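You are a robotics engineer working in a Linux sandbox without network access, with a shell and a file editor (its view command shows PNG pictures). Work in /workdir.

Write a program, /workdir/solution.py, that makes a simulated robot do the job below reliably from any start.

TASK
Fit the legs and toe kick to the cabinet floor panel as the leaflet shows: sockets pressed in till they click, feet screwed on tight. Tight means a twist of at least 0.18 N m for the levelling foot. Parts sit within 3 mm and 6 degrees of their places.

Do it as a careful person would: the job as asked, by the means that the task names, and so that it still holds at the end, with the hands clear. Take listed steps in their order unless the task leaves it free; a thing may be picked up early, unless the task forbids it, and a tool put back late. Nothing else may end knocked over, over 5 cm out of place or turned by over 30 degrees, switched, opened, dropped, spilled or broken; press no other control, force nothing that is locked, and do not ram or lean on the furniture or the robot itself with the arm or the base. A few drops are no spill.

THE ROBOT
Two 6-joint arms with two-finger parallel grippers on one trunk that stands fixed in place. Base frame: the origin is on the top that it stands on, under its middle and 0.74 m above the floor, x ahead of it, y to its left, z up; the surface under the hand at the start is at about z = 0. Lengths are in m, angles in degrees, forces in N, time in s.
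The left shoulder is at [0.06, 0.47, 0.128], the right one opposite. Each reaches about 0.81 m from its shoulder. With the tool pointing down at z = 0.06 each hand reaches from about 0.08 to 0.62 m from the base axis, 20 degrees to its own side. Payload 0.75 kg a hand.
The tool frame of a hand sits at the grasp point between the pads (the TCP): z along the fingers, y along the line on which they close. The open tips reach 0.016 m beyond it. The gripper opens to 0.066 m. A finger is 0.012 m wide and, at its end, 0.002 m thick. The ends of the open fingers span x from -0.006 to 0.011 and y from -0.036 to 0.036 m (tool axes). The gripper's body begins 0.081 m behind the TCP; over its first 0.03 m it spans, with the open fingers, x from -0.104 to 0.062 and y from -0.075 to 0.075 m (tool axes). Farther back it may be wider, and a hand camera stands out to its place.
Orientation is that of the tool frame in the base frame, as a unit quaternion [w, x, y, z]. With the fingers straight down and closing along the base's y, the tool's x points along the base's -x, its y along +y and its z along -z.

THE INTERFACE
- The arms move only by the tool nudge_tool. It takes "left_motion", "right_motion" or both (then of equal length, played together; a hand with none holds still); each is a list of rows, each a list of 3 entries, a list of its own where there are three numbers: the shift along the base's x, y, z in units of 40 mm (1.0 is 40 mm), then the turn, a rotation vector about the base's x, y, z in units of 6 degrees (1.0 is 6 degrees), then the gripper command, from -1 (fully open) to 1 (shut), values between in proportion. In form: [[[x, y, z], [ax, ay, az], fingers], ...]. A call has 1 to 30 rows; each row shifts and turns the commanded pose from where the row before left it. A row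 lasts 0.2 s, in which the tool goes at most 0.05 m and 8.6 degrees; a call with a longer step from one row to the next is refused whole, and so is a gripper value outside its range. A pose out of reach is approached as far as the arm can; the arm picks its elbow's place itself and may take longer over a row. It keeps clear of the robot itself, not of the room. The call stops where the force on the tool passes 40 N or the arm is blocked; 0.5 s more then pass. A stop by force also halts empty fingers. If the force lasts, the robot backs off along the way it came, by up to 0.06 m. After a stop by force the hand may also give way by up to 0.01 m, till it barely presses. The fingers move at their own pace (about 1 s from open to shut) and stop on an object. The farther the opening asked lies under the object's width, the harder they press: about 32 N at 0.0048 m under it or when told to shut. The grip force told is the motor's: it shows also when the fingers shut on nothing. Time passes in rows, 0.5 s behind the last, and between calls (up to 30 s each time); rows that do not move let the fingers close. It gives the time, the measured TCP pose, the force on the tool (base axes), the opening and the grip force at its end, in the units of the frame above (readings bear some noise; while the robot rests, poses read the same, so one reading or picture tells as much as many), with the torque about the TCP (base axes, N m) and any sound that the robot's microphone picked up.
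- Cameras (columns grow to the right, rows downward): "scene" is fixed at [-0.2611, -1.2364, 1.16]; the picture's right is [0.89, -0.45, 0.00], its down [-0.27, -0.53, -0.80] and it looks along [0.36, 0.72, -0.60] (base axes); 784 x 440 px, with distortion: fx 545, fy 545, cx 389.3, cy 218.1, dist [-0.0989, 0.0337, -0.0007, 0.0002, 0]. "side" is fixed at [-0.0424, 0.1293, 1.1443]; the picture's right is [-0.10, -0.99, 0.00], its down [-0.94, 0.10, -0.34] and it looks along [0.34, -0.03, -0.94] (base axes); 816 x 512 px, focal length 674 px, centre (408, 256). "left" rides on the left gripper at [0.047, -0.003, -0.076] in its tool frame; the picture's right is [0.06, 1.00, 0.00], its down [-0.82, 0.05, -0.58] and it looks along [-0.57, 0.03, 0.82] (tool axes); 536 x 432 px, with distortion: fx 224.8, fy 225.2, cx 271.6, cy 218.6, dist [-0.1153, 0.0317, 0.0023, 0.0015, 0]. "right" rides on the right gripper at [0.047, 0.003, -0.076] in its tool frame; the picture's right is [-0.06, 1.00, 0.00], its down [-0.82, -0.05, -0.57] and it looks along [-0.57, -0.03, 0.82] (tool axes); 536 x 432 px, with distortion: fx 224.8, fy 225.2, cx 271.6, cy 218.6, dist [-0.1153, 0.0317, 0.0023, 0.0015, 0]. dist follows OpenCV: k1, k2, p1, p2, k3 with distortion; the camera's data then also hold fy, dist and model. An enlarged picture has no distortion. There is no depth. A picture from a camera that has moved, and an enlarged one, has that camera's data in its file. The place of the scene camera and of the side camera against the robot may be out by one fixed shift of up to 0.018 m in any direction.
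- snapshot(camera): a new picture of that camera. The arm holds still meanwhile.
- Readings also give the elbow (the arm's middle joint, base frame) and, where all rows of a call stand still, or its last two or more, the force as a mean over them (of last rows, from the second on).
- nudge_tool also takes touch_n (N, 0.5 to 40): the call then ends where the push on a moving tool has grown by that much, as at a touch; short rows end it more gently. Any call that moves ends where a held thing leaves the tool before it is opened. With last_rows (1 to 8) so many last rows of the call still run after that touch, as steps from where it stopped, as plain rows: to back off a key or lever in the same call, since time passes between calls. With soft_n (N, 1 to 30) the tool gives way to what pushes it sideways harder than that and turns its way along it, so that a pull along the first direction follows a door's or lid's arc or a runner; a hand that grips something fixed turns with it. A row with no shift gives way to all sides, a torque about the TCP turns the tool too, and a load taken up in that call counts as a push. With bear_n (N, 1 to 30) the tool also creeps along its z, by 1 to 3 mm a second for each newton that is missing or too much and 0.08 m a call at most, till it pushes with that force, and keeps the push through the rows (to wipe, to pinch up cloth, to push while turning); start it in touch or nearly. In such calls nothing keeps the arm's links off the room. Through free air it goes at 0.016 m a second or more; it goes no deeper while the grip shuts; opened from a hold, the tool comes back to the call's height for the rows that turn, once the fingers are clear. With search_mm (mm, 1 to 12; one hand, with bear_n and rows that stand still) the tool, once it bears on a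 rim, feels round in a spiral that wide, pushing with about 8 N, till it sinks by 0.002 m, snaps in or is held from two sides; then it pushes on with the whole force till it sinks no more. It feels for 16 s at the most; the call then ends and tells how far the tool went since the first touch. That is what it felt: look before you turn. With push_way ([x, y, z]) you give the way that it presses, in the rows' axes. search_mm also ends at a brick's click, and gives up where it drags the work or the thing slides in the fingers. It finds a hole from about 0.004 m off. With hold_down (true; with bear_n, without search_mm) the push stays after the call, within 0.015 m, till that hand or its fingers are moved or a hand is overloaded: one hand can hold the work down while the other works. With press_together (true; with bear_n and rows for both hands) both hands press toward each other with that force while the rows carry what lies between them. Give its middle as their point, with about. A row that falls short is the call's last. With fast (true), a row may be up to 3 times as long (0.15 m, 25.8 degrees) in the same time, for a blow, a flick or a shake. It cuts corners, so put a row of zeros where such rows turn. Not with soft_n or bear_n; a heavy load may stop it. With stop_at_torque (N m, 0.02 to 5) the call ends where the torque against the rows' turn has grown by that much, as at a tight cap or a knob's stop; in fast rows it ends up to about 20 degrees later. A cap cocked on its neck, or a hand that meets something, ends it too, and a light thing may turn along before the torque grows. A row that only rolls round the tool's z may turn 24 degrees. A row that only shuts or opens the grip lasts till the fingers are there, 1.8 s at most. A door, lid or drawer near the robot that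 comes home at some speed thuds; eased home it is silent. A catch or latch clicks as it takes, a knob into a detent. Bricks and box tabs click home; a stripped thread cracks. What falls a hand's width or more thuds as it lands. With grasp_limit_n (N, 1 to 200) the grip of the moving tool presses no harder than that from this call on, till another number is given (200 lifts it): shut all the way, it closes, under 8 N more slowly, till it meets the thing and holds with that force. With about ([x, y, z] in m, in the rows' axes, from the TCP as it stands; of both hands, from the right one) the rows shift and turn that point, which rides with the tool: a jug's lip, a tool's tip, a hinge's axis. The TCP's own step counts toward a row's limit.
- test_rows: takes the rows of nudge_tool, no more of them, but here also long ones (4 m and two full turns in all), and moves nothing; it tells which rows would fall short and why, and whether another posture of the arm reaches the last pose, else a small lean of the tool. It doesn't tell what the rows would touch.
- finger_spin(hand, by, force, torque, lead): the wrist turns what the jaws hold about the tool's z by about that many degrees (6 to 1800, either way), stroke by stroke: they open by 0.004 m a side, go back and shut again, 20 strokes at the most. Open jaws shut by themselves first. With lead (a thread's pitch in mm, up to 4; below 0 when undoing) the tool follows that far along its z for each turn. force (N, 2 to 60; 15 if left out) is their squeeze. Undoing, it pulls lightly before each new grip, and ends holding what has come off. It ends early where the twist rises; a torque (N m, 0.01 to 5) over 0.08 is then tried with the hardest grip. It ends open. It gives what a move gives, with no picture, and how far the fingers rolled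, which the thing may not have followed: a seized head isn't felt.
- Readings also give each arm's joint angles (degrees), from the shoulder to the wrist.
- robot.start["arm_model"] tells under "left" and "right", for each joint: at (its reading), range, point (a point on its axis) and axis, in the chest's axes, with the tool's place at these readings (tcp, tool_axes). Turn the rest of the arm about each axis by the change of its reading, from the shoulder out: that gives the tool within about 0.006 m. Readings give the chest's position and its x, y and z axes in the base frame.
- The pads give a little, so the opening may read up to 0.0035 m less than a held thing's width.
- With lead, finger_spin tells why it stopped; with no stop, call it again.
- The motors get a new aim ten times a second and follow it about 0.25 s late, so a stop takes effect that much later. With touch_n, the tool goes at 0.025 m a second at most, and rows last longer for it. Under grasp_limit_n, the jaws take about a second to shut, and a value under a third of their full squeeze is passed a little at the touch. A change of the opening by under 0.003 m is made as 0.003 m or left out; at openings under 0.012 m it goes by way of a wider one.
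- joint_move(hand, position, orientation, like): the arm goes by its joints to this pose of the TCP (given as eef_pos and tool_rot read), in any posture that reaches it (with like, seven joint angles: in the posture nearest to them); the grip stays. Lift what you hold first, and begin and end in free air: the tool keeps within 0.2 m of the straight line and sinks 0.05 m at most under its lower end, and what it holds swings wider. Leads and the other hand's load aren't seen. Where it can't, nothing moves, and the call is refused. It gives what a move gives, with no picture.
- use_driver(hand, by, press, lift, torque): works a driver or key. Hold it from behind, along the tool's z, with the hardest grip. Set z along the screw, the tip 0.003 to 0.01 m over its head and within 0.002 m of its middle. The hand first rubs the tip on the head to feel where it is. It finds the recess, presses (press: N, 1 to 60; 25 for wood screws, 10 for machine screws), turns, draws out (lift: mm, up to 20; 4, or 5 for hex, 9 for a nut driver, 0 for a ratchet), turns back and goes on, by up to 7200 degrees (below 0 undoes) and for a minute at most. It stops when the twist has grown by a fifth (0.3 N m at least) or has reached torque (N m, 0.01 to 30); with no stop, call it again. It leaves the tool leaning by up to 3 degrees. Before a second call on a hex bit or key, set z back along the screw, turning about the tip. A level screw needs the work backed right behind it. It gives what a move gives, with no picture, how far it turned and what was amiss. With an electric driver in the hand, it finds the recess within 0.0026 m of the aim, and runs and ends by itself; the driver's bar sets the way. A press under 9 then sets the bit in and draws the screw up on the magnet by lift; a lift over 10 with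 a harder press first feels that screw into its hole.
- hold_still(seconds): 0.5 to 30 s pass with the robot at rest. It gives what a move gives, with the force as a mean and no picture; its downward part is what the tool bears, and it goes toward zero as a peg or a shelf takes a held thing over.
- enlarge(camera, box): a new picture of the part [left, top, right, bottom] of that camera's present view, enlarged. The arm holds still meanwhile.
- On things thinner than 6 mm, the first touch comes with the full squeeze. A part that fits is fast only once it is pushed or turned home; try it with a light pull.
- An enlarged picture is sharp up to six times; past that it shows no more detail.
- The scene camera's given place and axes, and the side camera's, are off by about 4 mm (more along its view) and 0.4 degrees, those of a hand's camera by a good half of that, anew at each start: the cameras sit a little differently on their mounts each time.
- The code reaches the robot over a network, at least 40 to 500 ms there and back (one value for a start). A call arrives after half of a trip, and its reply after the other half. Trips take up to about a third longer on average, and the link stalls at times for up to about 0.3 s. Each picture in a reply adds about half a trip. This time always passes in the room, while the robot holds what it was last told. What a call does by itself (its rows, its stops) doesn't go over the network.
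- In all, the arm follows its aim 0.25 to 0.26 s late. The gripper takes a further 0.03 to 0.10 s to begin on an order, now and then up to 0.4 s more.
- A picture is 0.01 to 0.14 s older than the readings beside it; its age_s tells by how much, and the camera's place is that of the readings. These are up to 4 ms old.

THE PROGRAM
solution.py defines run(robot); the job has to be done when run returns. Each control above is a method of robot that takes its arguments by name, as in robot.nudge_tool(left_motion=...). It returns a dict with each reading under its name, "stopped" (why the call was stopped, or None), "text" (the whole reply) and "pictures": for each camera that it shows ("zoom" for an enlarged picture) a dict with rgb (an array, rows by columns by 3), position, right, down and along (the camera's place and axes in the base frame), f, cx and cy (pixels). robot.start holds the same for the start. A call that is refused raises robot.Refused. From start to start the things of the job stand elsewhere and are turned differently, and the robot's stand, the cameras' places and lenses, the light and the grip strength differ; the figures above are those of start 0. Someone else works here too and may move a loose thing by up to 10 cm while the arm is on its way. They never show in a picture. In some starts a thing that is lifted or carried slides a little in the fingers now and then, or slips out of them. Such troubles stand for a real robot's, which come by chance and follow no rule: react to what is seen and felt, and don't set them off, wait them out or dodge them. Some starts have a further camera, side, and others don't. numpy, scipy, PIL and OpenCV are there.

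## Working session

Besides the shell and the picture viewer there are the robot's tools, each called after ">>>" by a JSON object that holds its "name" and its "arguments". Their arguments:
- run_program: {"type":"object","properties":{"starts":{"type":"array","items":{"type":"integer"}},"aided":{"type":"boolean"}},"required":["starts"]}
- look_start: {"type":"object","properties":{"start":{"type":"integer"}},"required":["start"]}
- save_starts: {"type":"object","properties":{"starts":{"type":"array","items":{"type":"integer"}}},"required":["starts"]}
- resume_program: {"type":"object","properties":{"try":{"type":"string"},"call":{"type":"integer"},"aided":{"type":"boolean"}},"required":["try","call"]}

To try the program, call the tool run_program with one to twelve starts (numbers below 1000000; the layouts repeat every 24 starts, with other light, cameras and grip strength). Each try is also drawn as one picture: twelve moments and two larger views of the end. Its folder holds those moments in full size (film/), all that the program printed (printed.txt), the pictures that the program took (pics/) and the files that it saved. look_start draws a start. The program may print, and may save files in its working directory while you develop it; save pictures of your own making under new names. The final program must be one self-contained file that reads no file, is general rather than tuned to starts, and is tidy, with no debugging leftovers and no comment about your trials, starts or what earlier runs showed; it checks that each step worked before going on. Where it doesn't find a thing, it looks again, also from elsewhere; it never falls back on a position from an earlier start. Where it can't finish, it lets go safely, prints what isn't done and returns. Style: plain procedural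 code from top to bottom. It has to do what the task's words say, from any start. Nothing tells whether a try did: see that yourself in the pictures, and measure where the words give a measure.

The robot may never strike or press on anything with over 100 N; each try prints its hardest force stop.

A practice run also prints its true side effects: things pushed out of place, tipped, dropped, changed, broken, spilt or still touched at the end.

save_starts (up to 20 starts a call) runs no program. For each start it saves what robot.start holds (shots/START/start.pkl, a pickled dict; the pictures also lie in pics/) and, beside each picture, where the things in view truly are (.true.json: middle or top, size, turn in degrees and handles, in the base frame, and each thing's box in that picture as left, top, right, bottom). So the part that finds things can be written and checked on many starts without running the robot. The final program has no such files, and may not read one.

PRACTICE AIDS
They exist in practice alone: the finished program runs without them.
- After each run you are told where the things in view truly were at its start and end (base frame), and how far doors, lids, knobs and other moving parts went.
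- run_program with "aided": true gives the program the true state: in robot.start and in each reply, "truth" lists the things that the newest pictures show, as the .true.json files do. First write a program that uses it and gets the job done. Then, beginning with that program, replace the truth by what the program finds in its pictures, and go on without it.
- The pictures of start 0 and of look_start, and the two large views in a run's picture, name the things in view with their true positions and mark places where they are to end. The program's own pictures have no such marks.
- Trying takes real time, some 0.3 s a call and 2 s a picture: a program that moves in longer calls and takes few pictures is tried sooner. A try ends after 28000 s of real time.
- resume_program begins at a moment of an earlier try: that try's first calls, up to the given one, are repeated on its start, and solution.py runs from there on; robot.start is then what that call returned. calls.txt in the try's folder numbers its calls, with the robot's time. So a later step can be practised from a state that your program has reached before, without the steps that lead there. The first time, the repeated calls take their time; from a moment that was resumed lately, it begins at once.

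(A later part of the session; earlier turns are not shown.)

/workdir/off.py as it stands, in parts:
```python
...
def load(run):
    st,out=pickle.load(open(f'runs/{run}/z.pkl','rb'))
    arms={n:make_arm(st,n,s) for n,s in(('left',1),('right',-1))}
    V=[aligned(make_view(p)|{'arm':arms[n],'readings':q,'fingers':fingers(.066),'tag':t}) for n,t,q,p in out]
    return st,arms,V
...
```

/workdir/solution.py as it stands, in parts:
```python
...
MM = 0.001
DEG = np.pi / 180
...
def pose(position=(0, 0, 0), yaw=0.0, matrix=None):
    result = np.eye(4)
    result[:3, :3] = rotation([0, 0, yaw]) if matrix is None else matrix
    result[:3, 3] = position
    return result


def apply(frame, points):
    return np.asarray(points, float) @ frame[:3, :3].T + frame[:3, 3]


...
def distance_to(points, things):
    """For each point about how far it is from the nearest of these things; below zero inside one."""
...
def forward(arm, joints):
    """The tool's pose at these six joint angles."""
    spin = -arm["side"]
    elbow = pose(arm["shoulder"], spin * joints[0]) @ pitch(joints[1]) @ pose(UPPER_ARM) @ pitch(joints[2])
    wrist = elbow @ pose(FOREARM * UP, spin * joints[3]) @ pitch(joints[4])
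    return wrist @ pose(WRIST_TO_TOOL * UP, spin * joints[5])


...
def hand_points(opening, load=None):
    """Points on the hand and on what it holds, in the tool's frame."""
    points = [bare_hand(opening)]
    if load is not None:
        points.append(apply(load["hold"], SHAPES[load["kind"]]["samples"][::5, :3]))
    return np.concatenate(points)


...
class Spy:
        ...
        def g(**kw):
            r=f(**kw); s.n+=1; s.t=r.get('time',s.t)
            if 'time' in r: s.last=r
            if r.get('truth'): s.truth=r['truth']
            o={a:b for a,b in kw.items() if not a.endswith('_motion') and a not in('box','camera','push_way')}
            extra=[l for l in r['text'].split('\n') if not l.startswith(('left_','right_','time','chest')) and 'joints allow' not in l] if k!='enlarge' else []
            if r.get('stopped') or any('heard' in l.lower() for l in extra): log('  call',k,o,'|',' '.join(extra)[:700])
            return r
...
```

```bash
cd /workdir; cat > d11.py <<'EOF'
import glob,pickle,json,re,sys,numpy as np
from solution import *
np.set_printoptions(suppress=True,precision=1,linewidth=200)
R=[]
for d in sorted(glob.glob('runs/03[148]_*')):
    try: M=pickle.load(open(d+'/moves.pkl','rb'))
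    except Exception: continue
    cks=sorted(glob.glob(d+'/ck*.pkl'),key=lambda s:int(re.findall(r'ck(\d+)',s)[0]))
    w=pickle.load(open(cks[0],'rb')); n0=int(re.findall(r'ck(\d+)',cks[0])[0]); A={a['name']:a for a in w['arms']}
    for m in M:
        if m[0]<=n0: continue
        a=A[m[1]]; t=forward(a,m[6]); g=forward(a,m[4][-1]); nom=forward(a|{'shoulder':a['given_shoulder']},m[6]-a['offsets'])
        pts=apply(nom,hand_points(.06)); ped=[{'kind':'pedestal','pose':pose(a['given_shoulder']*[1,1,0])}]
        ds=distance_to(pts,ped); r=ds.min()/MM
        if r<40: R.append((round(r,1),d[5:],m[0],m[1],(g[:3,3]-t[:3,3])/MM,'pt',hand_points(.06)[ds.argmin()]/MM,'z',round(pts[ds.argmin(),2]/MM),'rad',round(norm(nom[:2,3]-a['given_shoulder'][:2])/MM),'q',(m[6]-a['offsets'])/DEG))
R.sort(key=lambda r:r[0]); seen=set()
for r in R:
    k=(r[1],r[2]//6,abs(r[4][2])>6)
    if k not in seen: print(*r)
    seen.add(k)
EOF
python d11.py | head -50 | sed 's/  */ /g'
```

```text
1.6 038_start105 349 right [-0. 0.1 -7.9] pt [-21.6 -52.6 -27.7] z 106 rad 144 q [ 9.1 -27.8 148.2 -7.6 68.4 132.8]
2.1 038_start105 336 right [ -0.5 -0. -11.9] pt [ 21.6 52.6 -27.7] z 111 rad 144 q [ 9.3 -27.9 147.5 -7.4 69.7 -47.1]
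5.7 034_start94 272 right [-0.7 0.9 0.1] pt [ 30. -58.5 -52. ] z 116 rad 154 q [ 39.1 -31.4 151.8 -0.8 59.5 41.7]
6.0 038_start106 170 left [0.9 0.5 0.4] pt [ 65. -13. -79.] z 115 rad 160 q [ 10.1 -23.9 153.7 3.2 51.4 -9.5]
6.4 034_start94 269 right [-1.2 1.1 -1.3] pt [ 28.3 -61.7 -47.1] z 112 rad 154 q [ 39. -31.5 151.7 -0.8 59.7 41.8]
7.4 034_start85 398 right [ -0.6 0.1 -12.4] pt [ 25. -57.1 -37.4] z 116 rad 151 q [ 41.6 -29.5 148.1 5.3 66.4 37.9]
8.4 038_start105 362 right [ 0.3 -0.7 0.1] pt [ 65. 13. -79.] z 170 rad 142 q [ 1.4 -34.2 148.4 -0.9 69.4 -12.9]
8.6 038_start117 177 left [-0.3 0.4 0.7] pt [ 27. -76. -78.2] z 118 rad 172 q [ 6.5 -19.5 150.2 -2.8 52.6 -57.9]
9.1 038_start105 346 right [-0.4 0.7 2.9] pt [-27. -76. -78.2] z 205 rad 143 q [ 9.2 -32.8 141.5 -7.1 80.2 131.5]
9.2 038_start105 334 right [0.9 0. 1.1] pt [ 27. 76. -78.2] z 208 rad 142 q [ 9.3 -32.6 141. -7. 81.2 -48.7]
10.6 038_start105 325 right [ 0.9 0.9 -9.9] pt [ 25. -57.1 -37.4] z 114 rad 141 q [ 0.7 -32.3 150.4 -0.8 65.8 31.2]
10.6 038_start105 358 right [-1. 2.9 1.5] pt [ 65. 13. -79.] z 204 rad 142 q [ -0.4 -36.5 143. -0.6 77.8 -14.2]
11.4 038_start106 157 left [ 0.1 -1.7 -8.5] pt [ 30. 64. -59.] z 102 rad 160 q [ 9.3 -25.4 152.6 3.2 54.1 35.3]
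11.8 034_start78 623 right [-0.3 1.9 -0.4] pt [ 65. -13. -79.] z 121 rad 160 q [ 28.6 -24.3 152.7 0.5 53.2 28.7]
11.8 034_start78 625 right [0.3 0.4 0.2] pt [ 65. -13. -79.] z 119 rad 160 q [ 28.9 -24.3 153. 0.7 52.7 28.7]
11.8 038_start106 155 left [ 1.1 -0.6 -0. ] pt [ 30. 58.5 -52. ] z 121 rad 159 q [ 9.1 -29.5 149.4 3.6 61.7 34.7]
12.8 031_start53 140 left [ 0.3 -3.2 0.9] pt [ 28.3 61.7 -47.1] z 120 rad 156 q [ 79.7 -26.3 147.6 6.7 65.5 32.1]
12.8 038_start97 149 left [1.1 1.3 1. ] pt [ 65. -13. -79.] z 113 rad 169 q [ 22.5 -21.8 152.5 0.9 49.9 -7.8]
13.0 038_start97 150 left [ 0.2 -0.3 0.6] pt [ 65. -13. -79.] z 112 rad 169 q [ 22.3 -21.7 152.6 0.4 49.7 -7.3]
13.9 031_start70 289 right [-0. 0.4 -0. ] pt [ 30. -58.5 -52. ] z 122 rad 155 q [ 32.8 -26. 148.1 4.2 64.4 33.1]
13.9 034_start87 127 left [-0.5 -1.7 1.9] pt [ 65. 13. -93.] z 118 rad 182 q [ 96.4 -24.5 154.8 -0.3 43. 5.1]
14.1 031_start63 115 left [-0.1 -1.5 1.9] pt [ 65. 13. -93.] z 117 rad 183 q [ 96.2 -24.7 155. 0.8 42.4 4.5]
14.4 034_start77 150 left [ 0.9 -0.6 -1. ] pt [ 27. 76. -78.2] z 118 rad 159 q [ 80. -20.1 150.7 7. 56.1 31.1]
14.6 031_start61 337 right [-0.3 1.3 0.8] pt [ 28.3 61.7 -47.1] z 116 rad 151 q [ 61.8 -22.1 146.7 -9.3 67.8 -25.5]
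14.9 034_start85 370 right [ 1.9 1.9 -0.3] pt [ 65. -13. -79.] z 151 rad 142 q [ 74.5 -29. 150.3 2.4 64.8 17.4]
15.3 031_start61 311 right [-1.4 1.2 -1.2] pt [ 65. -13. -79.] z 210 rad 142 q [ 73.4 -35.1 141.6 2. 79.9 17. ]
15.3 034_start95 93 left [-0.2 -0.8 0.2] pt [ 65. 13. -79.] z 116 rad 172 q [ 75. -23. 152.4 3. 50. 8.9]
15.4 034_start85 408 right [-0.8 0.6 -1.3] pt [ 28.3 61.7 -47.1] z 116 rad 152 q [ 61.6 -21.9 146.5 -9.2 67.8 -25.7]
15.6 034_start85 372 right [-0.5 0.8 0.1] pt [ 65. -13. -79.] z 149 rad 143 q [ 74.5 -28.9 150.5 1.8 64. 17.4]
15.7 031_start61 313 right [ 0.1 1.5 -0.7] pt [ 65. -13. -79.] z 153 rad 143 q [ 73.8 -29. 149.9 2.4 65.3 15.9]
16.0 034_start77 148 left [-1.4 -1.6 2. ] pt [ 28.3 61.7 -47.1] z 118 rad 158 q [ 79.4 -25.4 147.3 6.3 64.8 31.7]
16.1 031_start71 91 left [ 0.7 -1.7 1.3] pt [ 65. 13. -79.] z 113 rad 173 q [ 75.8 -22.2 152.4 2.8 49.4 9.7]
16.6 031_start71 96 left [ 0.1 -1.8 1.8] pt [ 65. 13. -79.] z 113 rad 173 q [ 75.7 -21.8 152.2 2.7 49.5 9.3]
17.1 038_start117 646 right [ 1. 0. -0.6] pt [-27. -76. -78.2] z 124 rad 173 q [ -6.7 -11.7 146.1 -20.7 62.5 139.3]
17.7 038_start105 322 right [ 0.9 -0.1 -2.2] pt [ 65. -13. -79.] z 207 rad 141 q [ 1. -37.5 142.6 -0.9 78.8 33.2]
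18.0 038_start110 64 left [ 0.1 -1.6 -0.7] pt [ 65. 13. -93.] z 128 rad 176 q [ 65.6 -21.6 151.7 1.4 49.3 4.3]
18.3 031_start62 64 left [-0.9 -1.3 -0.9] pt [ 65. 13. -93.] z 128 rad 177 q [ 65.3 -21.5 151.6 1.4 49.2 4.4]
18.4 034_start85 395 right [ 0.9 0.4 -4. ] pt [ 30. -64. -59.] z 189 rad 150 q [ 42.3 -35. 140.9 4.6 78.9 39.3]
19.2 031_start62 66 left [0.1 0.2 0. ] pt [ 65. 13. -93.] z 126 rad 178 q [ 65.4 -21.1 151.7 1.8 48.6 3.6]
20.4 038_start106 669 right [-0.1 -0.3 -0.3] pt [ 65. -13. -79.] z 118 rad 170 q [ 35.6 -25.5 153.2 1.3 49.9 34.5]
21.4 034_start87 124 left [ 3.5 1.2 -0.2] pt [ 65. 6.5 -72. ] z 131 rad 186 q [ 96.6 -30. 150.3 1. 52.4 3.7]
22.8 031_start61 146 left [-1.7 -1.7 -1.9] pt [ 30. -64. -59.] z 128 rad 176 q [ 90.8 -27.4 147.6 -5. 59.4 -37.6]
23.1 038_start113 266 right [0.1 0. 0.8] pt [ 30. 58.5 -52. ] z 119 rad 151 q [ 24.7 -25.6 149. 0.2 63.4 -25.9]
23.3 034_start85 178 left [-0.3 -0.6 0.7] pt [ 27. -76. -78.2] z 110 rad 177 q [ 90.3 -20.1 151.2 -4. 49.5 -38.2]
23.3 038_start98 245 right [ 1.1 -0. 0.5] pt [ 45.5 13. -72. ] z 133 rad 163 q [ 61.8 -28.1 150.4 -3. 58.3 -12.3]
23.6 031_start61 150 left [0.5 0.1 0.9] pt [ 27. -76. -78.2] z 111 rad 178 q [ 91.3 -20.3 151.1 -4.6 49.7 -37.4]
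23.7 034_start85 406 right [-0.4 -0. 2.1] pt [14.9 43.4 -8.3] z 131 rad 151 q [ 61.2 -28.4 139.3 -8.2 81.2 -28.3]
24.2 034_start79 89 left [-0.3 -0.8 -0.1] pt [ 65. -13. -93.] z 126 rad 181 q [-12. -21.7 151.9 1.4 47.7 -25.7]
24.3 031_start64 104 left [ 0.1 -0.7 0.9] pt [ 65. -13. -79.] z 118 rad 172 q [ 72.5 -18.5 149.8 -1.7 53. -27.8]
24.7 031_start63 113 left [-0.5 -1.5 -2. ] pt [ 65. 6.5 -72. ] z 135 rad 183 q [ 96. -31. 150.2 0.9 53.8 3.2]Exception ignored on flushing sys.stdout:
BrokenPipeError: [Errno 32] Broken pipe
```

```bash
cd /workdir; grep -h 'short:' runs/03[48]_*/log.txt | cut -c1-400 | head; grep -h '  call' runs/03[48]_*/log.txt | grep -v -E 'stop_at_torque|snap' | cut -c1-250 | sed 's/^\[[0-9 ]*\]//' | sed -E 's/[0-9.]+/N/g' | sort | uniq -c | sort -rn | head; grep -c crept runs/039*/log.txt
```

```text
[397 750]     short: ["right hand out of reach, approached as far as the arm can: row 4 (row 4: the arm would meet the robot's body; short by 0.012 m and 0.0 degrees)"]
[398 750]     short: ["right hand out of reach, approached as far as the arm can: row 1 (row 1: the arm would meet the robot's body; short by 0.013 m and 1.0 degrees)"]
[368 635]     short: []
22
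```

>>> {"name": "run_program", "arguments": {"starts": [130,129,124,128,122,120,125,123,133,135,136,142]}}

```text
start 130: the program ran to its end; ended at 1635 s after 790 calls; force stops 0; side effects: none; picture: runs/041_start130/film.png
truly, at the start (base frame, m): cabinet floor panel middle [0.293, 0.052, 0.009], turned 180.0 degrees; square leg middle [0.367, -0.301, 0.044], turned -21.0 degrees; square leg middle [0.442, -0.138, 0.044], turned -42.0 degrees; square leg middle [0.201, -0.137, 0.044], turned 33.0 degrees; square leg middle [0.206, -0.255, 0.044], turned 119.0 degrees; toe kick clip middle [0.419, 0.339, 0.015], turned -146.0 degrees; toe kick clip middle [0.387, 0.239, 0.015], turned -81.0 degrees; toe kick board middle [0.423, 0.513, 0.046], turned -2.0 degrees; leg socket middle [0.173, 0.278, 0.018], turned 95.0 degrees; levelling foot middle [0.199, -0.377, 0.018], turned -108.0 degrees; leg socket middle [0.216, 0.438, 0.018], turned -153.0 degrees; levelling foot middle [0.347, -0.162, 0.018], turned -136.0 degrees; leg socket middle [0.297, 0.279, 0.018], turned -117.0 degrees; levelling foot middle [0.536, -0.363, 0.018], turned -61.0 degrees; leg socket middle [0.511, 0.396, 0.018], turned 64.0 degrees; levelling foot middle [0.418, -0.408, 0.018], turned -13.0 degrees
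truly, at the end (base frame, m): cabinet floor panel middle [0.293, 0.053, 0.009], turned -180.0 degrees; square leg middle [0.418, 0.041, 0.068], turned -1.0 degrees; square leg middle [0.168, 0.041, 0.068], turned -1.0 degrees; square leg middle [0.418, 0.151, 0.068], turned 179.0 degrees; square leg middle [0.168, 0.15, 0.068], turned 179.0 degrees; toe kick clip middle [0.167, 0.028, 0.059], turned 179.0 degrees; toe kick clip middle [0.418, 0.028, 0.059], turned 179.0 degrees; toe kick board middle [0.293, -0.007, 0.064], turned -180.0 degrees; leg socket middle [0.418, 0.151, 0.027], turned 90.0 degrees; levelling foot middle [0.418, 0.041, 0.108], turned 26.0 degrees; leg socket middle [0.418, 0.041, 0.027], turned -180.0 degrees; levelling foot middle [0.168, 0.041, 0.108], turned -85.0 degrees; leg socket middle [0.168, 0.04, 0.027], turned -180.0 degrees; levelling foot middle [0.168, 0.15, 0.108], turned 28.0 degrees; leg socket middle [0.168, 0.15, 0.027], turned 0.0 degrees; levelling foot middle [0.418, 0.151, 0.108], turned 123.0 degrees

start 129: the program ran to its end; ended at 1545 s after 722 calls; force stops 0; side effects: none; picture: runs/041_start129/film.png
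truly, at the start (base frame, m): cabinet floor panel middle [0.34, -0.05, 0.009], turned -90.0 degrees; square leg middle [0.202, -0.47, 0.044], turned -32.0 degrees; square leg middle [0.446, -0.285, 0.044], turned 43.0 degrees; square leg middle [0.502, -0.271, 0.044], turned 13.0 degrees; square leg middle [0.054, -0.273, 0.044], turned -107.0 degrees; toe kick clip middle [0.242, 0.196, 0.015], turned 156.0 degrees; toe kick clip middle [0.341, 0.266, 0.015], turned 36.0 degrees; toe kick board middle [0.518, 0.174, 0.046], turned 89.0 degrees; leg socket middle [0.116, 0.141, 0.018], turned 114.0 degrees; levelling foot middle [0.487, -0.395, 0.018], turned 86.0 degrees; leg socket middle [0.139, 0.255, 0.018], turned 3.0 degrees; levelling foot middle [0.32, -0.522, 0.018], turned -17.0 degrees; leg socket middle [0.251, 0.455, 0.018], turned -149.0 degrees; levelling foot middle [0.574, -0.408, 0.018], turned 97.0 degrees; leg socket middle [0.471, 0.468, 0.018], turned 158.0 degrees; levelling foot middle [0.119, -0.184, 0.018], turned 162.0 degrees
truly, at the end (base frame, m): cabinet floor panel middle [0.341, -0.049, 0.009], turned -90.0 degrees; square leg middle [0.353, 0.076, 0.068], turned -1.0 degrees; square leg middle [0.243, 0.076, 0.068], turned 89.0 degrees; square leg middle [0.243, -0.174, 0.068], turned 88.0 degrees; square leg middle [0.353, -0.174, 0.068], turned 179.0 degrees; toe kick clip middle [0.366, 0.076, 0.059], turned -92.0 degrees; toe kick clip middle [0.365, -0.175, 0.059], turned -91.0 degrees; toe kick board middle [0.401, -0.05, 0.064], turned -90.0 degrees; leg socket middle [0.353, -0.174, 0.027], turned 90.0 degrees; levelling foot middle [0.243, -0.174, 0.108], turned 126.0 degrees; leg socket middle [0.243, -0.174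, 0.027], turned 0.0 degrees; levelling foot middle [0.353, 0.076, 0.108], turned 120.0 degrees; leg socket middle [0.353, 0.076, 0.027], turned 180.0 degrees; levelling foot middle [0.353, -0.174, 0.108], turned 140.0 degrees; leg socket middle [0.243, 0.076, 0.027], turned 90.0 degrees; levelling foot middle [0.243, 0.076, 0.108], turned 162.0 degrees

start 124: the program ran to its end; ended at 1333 s after 712 calls; force stops 1, the hardest at 40 N; side effects: none; picture: runs/041_start124/film.png
truly, at the start (base frame, m): cabinet floor panel middle [0.294, -0.039, 0.009], turned -3.0 degrees; square leg middle [0.401, -0.267, 0.044], turned -18.0 degrees; square leg middle [0.238, -0.307, 0.044], turned -111.0 degrees; square leg middle [0.281, -0.234, 0.044], turned -143.0 degrees; square leg middle [0.527, -0.267, 0.044], turned 162.0 degrees; toe kick clip middle [0.292, 0.288, 0.015], turned 33.0 degrees; toe kick clip middle [0.453, 0.268, 0.015], turned -103.0 degrees; toe kick board middle [0.38, 0.37, 0.056], turned 0.0 degrees; leg socket middle [0.323, 0.178, 0.018], turned 62.0 degrees; levelling foot middle [0.257, -0.465, 0.018], turned 34.0 degrees; leg socket middle [0.053, 0.241, 0.018], turned -7.0 degrees; levelling foot middle [0.388, -0.471, 0.018], turned -106.0 degrees; leg socket middle [0.494, 0.176, 0.018], turned -142.0 degrees; levelling foot middle [0.469, -0.37, 0.018], turned 83.0 degrees; leg socket middle [0.641, 0.209, 0.018], turned -47.0 degrees; levelling foot middle [0.319, -0.359, 0.018], turned -150.0 degrees
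truly, at the end (base frame, m): cabinet floor panel middle [0.294, -0.038, 0.009], turned -3.0 degrees; square leg middle [0.414, -0.142, 0.068], turned -4.0 degrees; square leg middle [0.164, -0.129, 0.068], turned -94.0 degrees; square leg middle [0.17, -0.019, 0.068], turned -93.0 degrees; square leg middle [0.42, -0.032, 0.068], turned -95.0 degrees; toe kick clip middle [0.171, -0.007, 0.059], turned -4.0 degrees; toe kick clip middle [0.421, -0.019, 0.059], turned -4.0 degrees; toe kick board middle [0.298, 0.021, 0.064], turned -3.0 degrees; leg socket middle [0.164, -0.129, 0.027], turned 87.0 degrees; levelling foot middle [0.17, -0.019, 0.108], turned 121.0 degrees; leg socket middle [0.17, -0.019, 0.027], turned -3.0 degrees; levelling foot middle [0.414, -0.142, 0.108], turned -65.0 degrees; leg socket middle [0.414, -0.142, 0.027], turned 177.0 degrees; levelling foot middle [0.164, -0.129, 0.108], turned 168.0 degrees; leg socket middle [0.42, -0.032, 0.027], turned -93.0 degrees; levelling foot middle [0.42, -0.032, 0.108], turned -153.0 degrees

start 128: the program ran to its end; ended at 1381 s after 674 calls; force stops 0; side effects: none; picture: runs/041_start128/film.png
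truly, at the start (base frame, m): cabinet floor panel middle [0.336, 0.059, 0.009], turned -91.0 degrees; square leg middle [0.099, -0.021, 0.044], turned -92.0 degrees; square leg middle [0.16, -0.235, 0.044], turned -109.0 degrees; square leg middle [0.284, -0.192, 0.044], turned 88.0 degrees; square leg middle [0.429, -0.203, 0.044], turned 90.0 degrees; toe kick clip middle [0.46, 0.302, 0.015], turned -126.0 degrees; toe kick clip middle [0.504, 0.423, 0.015], turned 41.0 degrees; toe kick board middle [0.421, 0.56, 0.046], turned 168.0 degrees; leg socket middle [0.105, 0.127, 0.018], turned 60.0 degrees; levelling foot middle [0.606, -0.294, 0.018], turned 88.0 degrees; leg socket middle [0.317, 0.399, 0.018], turned -52.0 degrees; levelling foot middle [0.534, -0.148, 0.018], turned -24.0 degrees; leg socket middle [0.315, 0.282, 0.018], turned -85.0 degrees; levelling foot middle [0.301, -0.326, 0.018], turned 141.0 degrees; leg socket middle [0.104, 0.226, 0.018], turned 19.0 degrees; levelling foot middle [0.284, -0.432, 0.018], turned -165.0 degrees
truly, at the end (base frame, m): cabinet floor panel middle [0.336, 0.059, 0.009], turned -91.0 degrees; square leg middle [0.35, 0.184, 0.068], turned -92.0 degrees; square leg middle [0.237, -0.065, 0.068], turned -92.0 degrees; square leg middle [0.347, -0.066, 0.068], turned 88.0 degrees; square leg middle [0.24, 0.186, 0.068], turned 88.0 degrees; toe kick clip middle [0.363, 0.183, 0.059], turned -92.0 degrees; toe kick clip middle [0.359, -0.067, 0.059], turned -92.0 degrees; toe kick board middle [0.396, 0.058, 0.064], turned -91.0 degrees; leg socket middle [0.24, 0.186, 0.027], turned 89.0 degrees; levelling foot middle [0.35, 0.184, 0.108], turned 133.0 degrees; leg socket middle [0.347, -0.066, 0.027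], turned -91.0 degrees; levelling foot middle [0.24, 0.186, 0.108], turned 19.0 degrees; leg socket middle [0.35, 0.184, 0.027], turned -91.0 degrees; levelling foot middle [0.347, -0.066, 0.108], turned 140.0 degrees; leg socket middle [0.237, -0.065, 0.027], turned -1.0 degrees; levelling foot middle [0.237, -0.065, 0.108], turned -74.0 degrees

start 122: the program ran to its end; ended at 1570 s after 816 calls; force stops 0; side effects: none; picture: runs/041_start122/film.png
truly, at the start (base frame, m): cabinet floor panel middle [0.317, -0.071, 0.009], turned -178.0 degrees; square leg middle [0.301, -0.5, 0.044], turned 141.0 degrees; square leg middle [0.434, -0.367, 0.044], turned -103.0 degrees; square leg middle [0.271, -0.278, 0.044], turned -10.0 degrees; square leg middle [0.139, -0.327, 0.044], turned -108.0 degrees; toe kick clip middle [0.487, 0.143, 0.015], turned -18.0 degrees; toe kick clip middle [0.605, 0.237, 0.015], turned 70.0 degrees; toe kick board middle [0.401, 0.467, 0.046], turned 35.0 degrees; leg socket middle [0.189, 0.192, 0.018], turned -88.0 degrees; levelling foot middle [0.551, -0.417, 0.018], turned -10.0 degrees; leg socket middle [0.197, 0.311, 0.018], turned 42.0 degrees; levelling foot middle [0.427, -0.48, 0.018], turned 68.0 degrees; leg socket middle [0.333, 0.149, 0.018], turned 61.0 degrees; levelling foot middle [0.448, -0.294, 0.018], turned 108.0 degrees; leg socket middle [0.358, 0.28, 0.018], turned -117.0 degrees; levelling foot middle [0.289, -0.409, 0.018], turned -144.0 degrees
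truly, at the end (base frame, m): cabinet floor panel middle [0.317, -0.07, 0.009], turned -178.0 degrees; square leg middle [0.442, -0.077, 0.068], turned -179.0 degrees; square leg middle [0.192, -0.086, 0.068], turned 1.0 degrees; square leg middle [0.438, 0.034, 0.068], turned -89.0 degrees; square leg middle [0.188, 0.024, 0.068], turned -88.0 degrees; toe kick clip middle [0.192, -0.099, 0.059], turned -179.0 degrees; toe kick clip middle [0.442, -0.09, 0.059], turned -179.0 degrees; toe kick board middle [0.318, -0.128, 0.064], turned -178.0 degrees; leg socket middle [0.438, 0.033, 0.027], turned -88.0 degrees; levelling foot middle [0.188, 0.024, 0.108], turned 81.0 degrees; leg socket middle [0.188, 0.024, 0.027], turned 2.0 degrees; levelling foot middle [0.192, -0.086, 0.108], turned 165.0 degrees; leg socket middle [0.442, -0.077, 0.027], turned 92.0 degrees; levelling foot middle [0.442, -0.077, 0.108], turned 108.0 degrees; leg socket middle [0.192, -0.086, 0.027], turned -178.0 degrees; levelling foot middle [0.438, 0.034, 0.109], turned -98.0 degrees

start 120: the program ran to its end; ended at 1566 s after 737 calls; force stops 0; side effects: none; picture: runs/041_start120/film.png
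truly, at the start (base frame, m): cabinet floor panel middle [0.369, 0.125, 0.009], turned -89.0 degrees; square leg middle [0.474, -0.389, 0.044], turned 87.0 degrees; square leg middle [0.435, -0.194, 0.044], turned 23.0 degrees; square leg middle [0.373, -0.256, 0.044], turned 166.0 degrees; square leg middle [0.404, -0.138, 0.044], turned -123.0 degrees; toe kick clip middle [0.239, 0.338, 0.015], turned 88.0 degrees; toe kick clip middle [0.411, 0.355, 0.015], turned 173.0 degrees; toe kick board middle [0.38, 0.52, 0.056], turned 0.0 degrees; leg socket middle [0.317, 0.447, 0.018], turned 94.0 degrees; levelling foot middle [0.25, -0.284, 0.018], turned -42.0 degrees; leg socket middle [0.152, 0.285, 0.018], turned -23.0 degrees; levelling foot middle [0.144, -0.105, 0.018], turned 14.0 degrees; leg socket middle [0.491, 0.372, 0.018], turned -91.0 degrees; levelling foot middle [0.446, -0.32, 0.018], turned -141.0 degrees; leg socket middle [0.379, 0.631, 0.018], turned 95.0 degrees; levelling foot middle [0.251, -0.145, 0.018], turned -101.0 degrees
truly, at the end (base frame, m): cabinet floor panel middle [0.37, 0.125, 0.009], turned -89.0 degrees; square leg middle [0.276, -0.003, 0.068], turned 180.0 degrees; square leg middle [0.379, 0.25, 0.068], turned 90.0 degrees; square leg middle [0.386, 0.0, 0.068], turned 179.0 degrees; square leg middle [0.269, 0.248, 0.068], turned -90.0 degrees; toe kick clip middle [0.398, 0.0, 0.059], turned -90.0 degrees; toe kick clip middle [0.391, 0.25, 0.059], turned -90.0 degrees; toe kick board middle [0.429, 0.126, 0.064], turned -88.0 degrees; leg socket middle [0.276, -0.002, 0.027], turned -89.0 degrees; levelling foot middle [0.276, -0.003, 0.108], turned -44.0 degrees; leg socket middle [0.269, 0.248, 0.027],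 turned 1.0 degrees; levelling foot middle [0.269, 0.248, 0.108], turned 56.0 degrees; leg socket middle [0.386, 0.0, 0.027], turned 91.0 degrees; levelling foot middle [0.379, 0.25, 0.108], turned 174.0 degrees; leg socket middle [0.379, 0.25, 0.027], turned 1.0 degrees; levelling foot middle [0.386, 0.0, 0.108], turned -100.0 degrees

start 125: the program ran to its end; ended at 1339 s after 707 calls; force stops 0; side effects: none; picture: runs/041_start125/film.png
truly, at the start (base frame, m): cabinet floor panel middle [0.354, 0.022, 0.009], turned -90.0 degrees; square leg middle [0.271, -0.322, 0.044], turned 119.0 degrees; square leg middle [0.533, -0.316, 0.044], turned 105.0 degrees; square leg middle [0.158, -0.081, 0.044], turned 54.0 degrees; square leg middle [0.089, -0.07, 0.044], turned -74.0 degrees; toe kick clip middle [0.273, 0.554, 0.015], turned -117.0 degrees; toe kick clip middle [0.538, 0.361, 0.015], turned -105.0 degrees; toe kick board middle [0.38, 0.47, 0.056], turned 0.0 degrees; leg socket middle [0.148, 0.073, 0.018], turned -161.0 degrees; levelling foot middle [0.452, -0.204, 0.018], turned 169.0 degrees; leg socket middle [0.07, 0.314, 0.018], turned -46.0 degrees; levelling foot middle [0.215, -0.207, 0.018], turned 106.0 degrees; leg socket middle [0.238, 0.322, 0.018], turned -2.0 degrees; levelling foot middle [0.187, -0.294, 0.018], turned 134.0 degrees; leg socket middle [0.325, 0.293, 0.018], turned -98.0 degrees; levelling foot middle [0.344, -0.265, 0.018], turned -27.0 degrees
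truly, at the end (base frame, m): cabinet floor panel middle [0.354, 0.022, 0.009], turned -90.0 degrees; square leg middle [0.257, -0.103, 0.068], turned 179.0 degrees; square leg middle [0.366, 0.147, 0.068], turned 89.0 degrees; square leg middle [0.367, -0.103, 0.068], turned -1.0 degrees; square leg middle [0.256, 0.147, 0.068], turned -2.0 degrees; toe kick clip middle [0.379, -0.103, 0.059], turned -92.0 degrees; toe kick clip middle [0.378, 0.147, 0.059], turned -92.0 degrees; toe kick board middle [0.414, 0.022, 0.064], turned -90.0 degrees; leg socket middle [0.367, -0.103, 0.027], turned -180.0 degrees; levelling foot middle [0.366, 0.147, 0.108], turned 123.0 degrees; leg socket middle [0.257, -0.103, 0.027], turned -90.0 degrees; levelling foot middle [0.256, 0.147, 0.108], turned -77.0 degrees; leg socket middle [0.366, 0.147, 0.027], turned 0.0 degrees; levelling foot middle [0.367, -0.103, 0.108], turned 133.0 degrees; leg socket middle [0.256, 0.147, 0.027], turned -90.0 degrees; levelling foot middle [0.257, -0.103, 0.108], turned -28.0 degrees

start 123: the program ran to its end; ended at 1430 s after 766 calls; force stops 0; side effects: none; picture: runs/041_start123/film.png
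truly, at the start (base frame, m): cabinet floor panel middle [0.341, -0.03, 0.009], turned -90.0 degrees; square leg middle [0.328, -0.534, 0.044], turned -78.0 degrees; square leg middle [0.228, -0.551, 0.044], turned -146.0 degrees; square leg middle [0.157, -0.147, 0.044], turned -103.0 degrees; square leg middle [0.467, -0.258, 0.044], turned 14.0 degrees; toe kick clip middle [0.211, 0.217, 0.015], turned -44.0 degrees; toe kick clip middle [0.592, 0.273, 0.015], turned 8.0 degrees; toe kick board middle [0.38, 0.37, 0.056], turned 0.0 degrees; leg socket middle [0.146, -0.058, 0.018], turned -123.0 degrees; levelling foot middle [0.051, -0.223, 0.018], turned -70.0 degrees; leg socket middle [0.361, 0.484, 0.018], turned -153.0 degrees; levelling foot middle [0.426, -0.395, 0.018], turned 79.0 degrees; leg socket middle [0.435, 0.193, 0.018], turned 65.0 degrees; levelling foot middle [0.296, -0.328, 0.018], turned -33.0 degrees; leg socket middle [0.313, 0.302, 0.018], turned -81.0 degrees; levelling foot middle [0.248, -0.459, 0.018], turned 147.0 degrees
truly, at the end (base frame, m): cabinet floor panel middle [0.341, -0.028, 0.009], turned -90.0 degrees; square leg middle [0.353, -0.153, 0.068], turned -1.0 degrees; square leg middle [0.243, 0.097, 0.068], turned -91.0 degrees; square leg middle [0.243, -0.153, 0.068], turned -91.0 degrees; square leg middle [0.353, 0.097, 0.068], turned -1.0 degrees; toe kick clip middle [0.365, 0.097, 0.059], turned -92.0 degrees; toe kick clip middle [0.366, -0.153, 0.059], turned -91.0 degrees; toe kick board middle [0.4, -0.028, 0.064], turned -90.0 degrees; leg socket middle [0.353, 0.097, 0.027], turned -90.0 degrees; levelling foot middle [0.243, -0.153, 0.108], turned -116.0 degrees; leg socket middle [0.243, 0.097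, 0.027], turned -180.0 degrees; levelling foot middle [0.243, 0.097, 0.108], turned 124.0 degrees; leg socket middle [0.353, -0.153, 0.027], turned 0.0 degrees; levelling foot middle [0.353, 0.097, 0.108], turned -35.0 degrees; leg socket middle [0.243, -0.153, 0.027], turned 90.0 degrees; levelling foot middle [0.353, -0.153, 0.108], turned -171.0 degrees

start 133: the program ran to its end; ended at 1574 s after 747 calls; force stops 0; side effects: none; picture: runs/041_start133/film.png
truly, at the start (base frame, m): cabinet floor panel middle [0.366, 0.01, 0.009], turned -89.0 degrees; square leg middle [0.153, 0.051, 0.044], turned 22.0 degrees; square leg middle [0.16, -0.362, 0.044], turned -85.0 degrees; square leg middle [0.097, -0.337, 0.044], turned 150.0 degrees; square leg middle [0.305, -0.328, 0.044], turned -122.0 degrees; toe kick clip middle [0.534, 0.249, 0.015], turned -161.0 degrees; toe kick clip middle [0.236, 0.265, 0.015], turned -142.0 degrees; toe kick board middle [0.38, 0.47, 0.056], turned 0.0 degrees; leg socket middle [0.62, 0.281, 0.018], turned 90.0 degrees; levelling foot middle [0.264, -0.237, 0.018], turned 113.0 degrees; leg socket middle [0.482, 0.59, 0.018], turned -51.0 degrees; levelling foot middle [0.373, -0.253, 0.018], turned 109.0 degrees; leg socket middle [0.372, 0.367, 0.018], turned 154.0 degrees; levelling foot middle [0.478, -0.251, 0.018], turned -22.0 degrees; leg socket middle [0.062, 0.296, 0.018], turned 102.0 degrees; levelling foot middle [0.146, -0.065, 0.018], turned 136.0 degrees
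truly, at the end (base frame, m): cabinet floor panel middle [0.366, 0.011, 0.009], turned -89.0 degrees; square leg middle [0.266, 0.134, 0.068], turned -1.0 degrees; square leg middle [0.376, 0.136, 0.068], turned -91.0 degrees; square leg middle [0.379, -0.115, 0.068], turned 179.0 degrees; square leg middle [0.269, -0.116, 0.068], turned -91.0 degrees; toe kick clip middle [0.391, -0.114, 0.059], turned -90.0 degrees; toe kick clip middle [0.389, 0.136, 0.059], turned -91.0 degrees; toe kick board middle [0.424, 0.011, 0.064], turned -90.0 degrees; leg socket middle [0.269, -0.116, 0.027], turned 1.0 degrees; levelling foot middle [0.378, -0.115, 0.109], turned 111.0 degrees; leg socket middle [0.376, 0.136, 0.027], turned -89.0 degrees; levelling foot middle [0.269, -0.116, 0.108], turned 108.0 degrees; leg socket middle [0.379, -0.114, 0.027], turned 91.0 degrees; levelling foot middle [0.266, 0.134, 0.108], turned -24.0 degrees; leg socket middle [0.266, 0.134, 0.027], turned -179.0 degrees; levelling foot middle [0.376, 0.136, 0.108], turned 178.0 degrees

start 135: the program ran to its end; ended at 1257 s after 705 calls; force stops 0; side effects: none; picture: runs/041_start135/film.png
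truly, at the start (base frame, m): cabinet floor panel middle [0.335, 0.018, 0.009], turned -91.0 degrees; square leg middle [0.32, -0.224, 0.044], turned -54.0 degrees; square leg middle [0.229, -0.215, 0.044], turned 11.0 degrees; square leg middle [0.528, -0.08, 0.044], turned -115.0 degrees; square leg middle [0.261, -0.304, 0.044], turned 146.0 degrees; toe kick clip middle [0.405, 0.304, 0.015], turned -164.0 degrees; toe kick clip middle [0.578, 0.398, 0.015], turned -110.0 degrees; toe kick board middle [0.38, 0.47, 0.056], turned 0.0 degrees; leg socket middle [0.27, 0.302, 0.018], turned -135.0 degrees; levelling foot middle [0.266, -0.442, 0.018], turned -144.0 degrees; leg socket middle [0.138, 0.256, 0.018], turned 140.0 degrees; levelling foot middle [0.157, -0.307, 0.018], turned 65.0 degrees; leg socket middle [0.037, 0.28, 0.018], turned 178.0 degrees; levelling foot middle [0.449, -0.302, 0.018], turned 83.0 degrees; leg socket middle [0.329, 0.562, 0.018], turned -124.0 degrees; levelling foot middle [0.345, -0.449, 0.018], turned 0.0 degrees
truly, at the end (base frame, m): cabinet floor panel middle [0.335, 0.018, 0.009], turned -91.0 degrees; square leg middle [0.235, -0.105, 0.068], turned -3.0 degrees; square leg middle [0.239, 0.145, 0.068], turned -92.0 degrees; square leg middle [0.349, 0.143, 0.068], turned 177.0 degrees; square leg middle [0.345, -0.107, 0.068], turned 179.0 degrees; toe kick clip middle [0.362, 0.142, 0.059], turned -92.0 degrees; toe kick clip middle [0.358, -0.108, 0.059], turned -91.0 degrees; toe kick board middle [0.395, 0.016, 0.064], turned -91.0 degrees; leg socket middle [0.349, 0.143, 0.027], turned 179.0 degrees; levelling foot middle [0.235, -0.105, 0.108], turned -103.0 degrees; leg socket middle [0.239, 0.145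, 0.027], turned 179.0 degrees; levelling foot middle [0.349, 0.143, 0.108], turned 61.0 degrees; leg socket middle [0.235, -0.105, 0.027], turned 179.0 degrees; levelling foot middle [0.239, 0.145, 0.108], turned 82.0 degrees; leg socket middle [0.345, -0.107, 0.027], turned -91.0 degrees; levelling foot middle [0.345, -0.107, 0.108], turned 44.0 degrees

start 136: the program ran to its end; ended at 1235 s after 686 calls; force stops 0; side effects: none; picture: runs/041_start136/film.png
truly, at the start (base frame, m): cabinet floor panel middle [0.315, 0.15, 0.009], turned -90.0 degrees; square leg middle [0.419, -0.107, 0.044], turned 23.0 degrees; square leg middle [0.177, -0.105, 0.044], turned -79.0 degrees; square leg middle [0.5, -0.123, 0.044], turned -20.0 degrees; square leg middle [0.353, -0.334, 0.044], turned 92.0 degrees; toe kick clip middle [0.414, 0.405, 0.015], turned -37.0 degrees; toe kick clip middle [0.608, 0.443, 0.015], turned -48.0 degrees; toe kick board middle [0.38, 0.57, 0.056], turned 0.0 degrees; leg socket middle [0.104, 0.293, 0.018], turned 126.0 degrees; levelling foot middle [0.247, -0.27, 0.018], turned 98.0 degrees; leg socket middle [0.291, 0.658, 0.018], turned -158.0 degrees; levelling foot middle [0.361, -0.206, 0.018], turned 21.0 degrees; leg socket middle [0.528, 0.664, 0.018], turned 113.0 degrees; levelling foot middle [0.26, -0.119, 0.018], turned -14.0 degrees; leg socket middle [0.287, 0.435, 0.018], turned -75.0 degrees; levelling foot middle [0.098, -0.16, 0.018], turned -65.0 degrees
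truly, at the end (base frame, m): cabinet floor panel middle [0.314, 0.151, 0.009], turned -91.0 degrees; square leg middle [0.325, 0.026, 0.068], turned 89.0 degrees; square leg middle [0.327, 0.276, 0.068], turned -2.0 degrees; square leg middle [0.217, 0.277, 0.068], turned -2.0 degrees; square leg middle [0.215, 0.027, 0.068], turned 178.0 degrees; toe kick clip middle [0.34, 0.276, 0.059], turned -92.0 degrees; toe kick clip middle [0.338, 0.026, 0.059], turned -92.0 degrees; toe kick board middle [0.373, 0.151, 0.064], turned -91.0 degrees; leg socket middle [0.327, 0.276, 0.027], turned 179.0 degrees; levelling foot middle [0.215, 0.027, 0.108], turned 142.0 degrees; leg socket middle [0.215, 0.027, 0.027], turned 179.0 degrees; levelling foot middle [0.325, 0.026, 0.108], turned 19.0 degrees; leg socket middle [0.325, 0.026, 0.027], turned -1.0 degrees; levelling foot middle [0.327, 0.276, 0.108], turned -151.0 degrees; leg socket middle [0.217, 0.277, 0.027], turned -91.0 degrees; levelling foot middle [0.217, 0.277, 0.108], turned 111.0 degrees

start 142: the program ran to its end; ended at 1161 s after 543 calls; force stops 0; side effects: none; picture: runs/041_start142/film.png
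truly, at the start (base frame, m): cabinet floor panel middle [0.323, 0.048, 0.009], turned 88.0 degrees; square leg middle [0.514, -0.147, 0.044], turned 120.0 degrees; square leg middle [0.275, -0.287, 0.044], turned 119.0 degrees; square leg middle [0.389, -0.184, 0.044], turned 144.0 degrees; square leg middle [0.179, -0.376, 0.044], turned -93.0 degrees; toe kick clip middle [0.454, 0.264, 0.015], turned 84.0 degrees; toe kick clip middle [0.342, 0.285, 0.015], turned 147.0 degrees; toe kick board middle [0.38, 0.47, 0.056], turned 0.0 degrees; leg socket middle [0.282, 0.57, 0.018], turned -8.0 degrees; levelling foot middle [0.357, -0.48, 0.018], turned -33.0 degrees; leg socket middle [0.139, 0.301, 0.018], turned 67.0 degrees; levelling foot middle [0.027, -0.133, 0.018], turned -112.0 degrees; leg socket middle [0.255, 0.289, 0.018], turned -84.0 degrees; levelling foot middle [0.426, -0.351, 0.018], turned -87.0 degrees; leg socket middle [0.309, 0.379, 0.018], turned -100.0 degrees; levelling foot middle [0.311, -0.199, 0.018], turned -30.0 degrees
truly, at the end (base frame, m): cabinet floor panel middle [0.324, 0.05, 0.009], turned 88.0 degrees; square leg middle [0.425, 0.172, 0.068], turned -91.0 degrees; square leg middle [0.307, -0.076, 0.068], turned 178.0 degrees; square leg middle [0.418, -0.078, 0.068], turned 178.0 degrees; square leg middle [0.315, 0.175, 0.068], turned -2.0 degrees; toe kick clip middle [0.294, -0.075, 0.059], turned 88.0 degrees; toe kick clip middle [0.303, 0.176, 0.059], turned 88.0 degrees; toe kick board middle [0.248, 0.052, 0.064], turned -92.0 degrees; leg socket middle [0.418, -0.078, 0.027], turned 178.0 degrees; levelling foot middle [0.357, -0.48, 0.018], turned -33.0 degrees; leg socket middle [0.425, 0.172, 0.027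], turned 88.0 degrees; levelling foot middle [0.027, -0.133, 0.018], turned -112.0 degrees; leg socket middle [0.315, 0.175, 0.027], turned -92.0 degrees; levelling foot middle [0.426, -0.351, 0.018], turned -87.0 degrees; leg socket middle [0.308, -0.075, 0.027], turned -92.0 degrees; levelling foot middle [0.311, -0.199, 0.018], turned -30.0 degrees
Not done: 1 of 1 of the part 'board'.
Not done: 4 of 4 of the part 'foot'.
```

```bash
cd /workdir && ls runs | tail -15 && wc -l src/*.py && cat lg.py
```

```text
038_start97
038_start98
039_start106
041_start120
041_start122
041_start123
041_start124
041_start125
041_start128
041_start129
041_start130
041_start133
041_start135
041_start136
041_start142
   15 src/00_head.py
   58 src/10_geometry.py
   64 src/20_shapes.py
  133 src/30_parts.py
  117 src/40_fit.py
  253 src/50_arm.py
  100 src/60_search.py
  109 src/62_find.py
   54 src/65_calib.py
  180 src/70_plan.py
  180 src/75_survey.py
  394 src/80_handle.py
   85 src/90_main.py
 1742 total
import sys,re,glob
f=sorted(glob.glob(f'/workdir/runs/{sys.argv[1]}/log.txt'))[0]
a,b=(int(x) for x in (sys.argv[2:4] or (0,99999))); skip=sys.argv[4:] 
for l in open(f):
    m=re.match(r'\[(\d+) ',l)
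    if m and a<=int(m[1])<=b and not any(k in l for k in skip):
        l=re.sub(r'(\d\.\d)\d+',r'\1',l); l=re.sub(r' +',' ',l).replace('[ ','[').replace(' ]',']').replace('-0.0','0').replace('-0. ','0 ').replace('0.0','0')
        print(l.strip()[:260])
```

```bash
cd /workdir && grep -nE 'lost|failed|dropped|sweep|no plan|seated board|centre board|across|plan board|crept' runs/041_start142/log.txt | cut -c1-220 | head -60
```

```text
21:[67 184] sweep again
136:[244 558] sweep again
325:[496 1054] plan board 2.9 2.9 left 0 0 [0.38 0.48 0.01] [0.26 0.05 0.02]
326:[499 1065]   across 0.97 [-23.22  -0.26   2.48   0.03   0.33 179.81] [0.97 0.79 0.77 0.97 0.97 0.69 0.73 0.74 0.73] 
328:[499 1065] plan board 2.4 2.4 left 0 0 [0.35 0.48 0.01] [0.26 0.05 0.02]
329:[501 1068]   across 0.98 [ -22.86    0.33    0.75    0.01   -0.04 -179.86] [0.98 0.98 1.   1.   1.01 0.97 0.95 0.96 1.03] 
331:[501 1068] plan board 2.9 2.9 left 0 0 [0.38 0.48 0.01] [0.26 0.05 0.02]
332:[503 1072]   across 1.1 [-24.5   -0.7    3.2    0.01  -0.12 179.95] [1.1  1.08 0.87 0.98 0.92 1.08 1.01 1.   1.  ] 
334:[503 1072] plan board 2.4 2.4 left 0 0 [0.35 0.48 0.02] [0.26 0.05 0.02]
335:[505 1075]   across 1.08 [-25.7    0.03   1.36  -0.14  -0.01   0.01] [1.08 0.99 0.99 1.06 1.07 1.04 1.01 1.03 1.06] 
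357:[533 1127]   across 1.1 [   1.76   -2.84    1.16    1.16   -0.96 -179.77] [1.05 1.04 1.04 1.07 1.1  1.07 1.08 1.09 1.13] 
359:[533 1127] no plan board
360:[533 1127] lost board [0.26 0.05 0.02]
```

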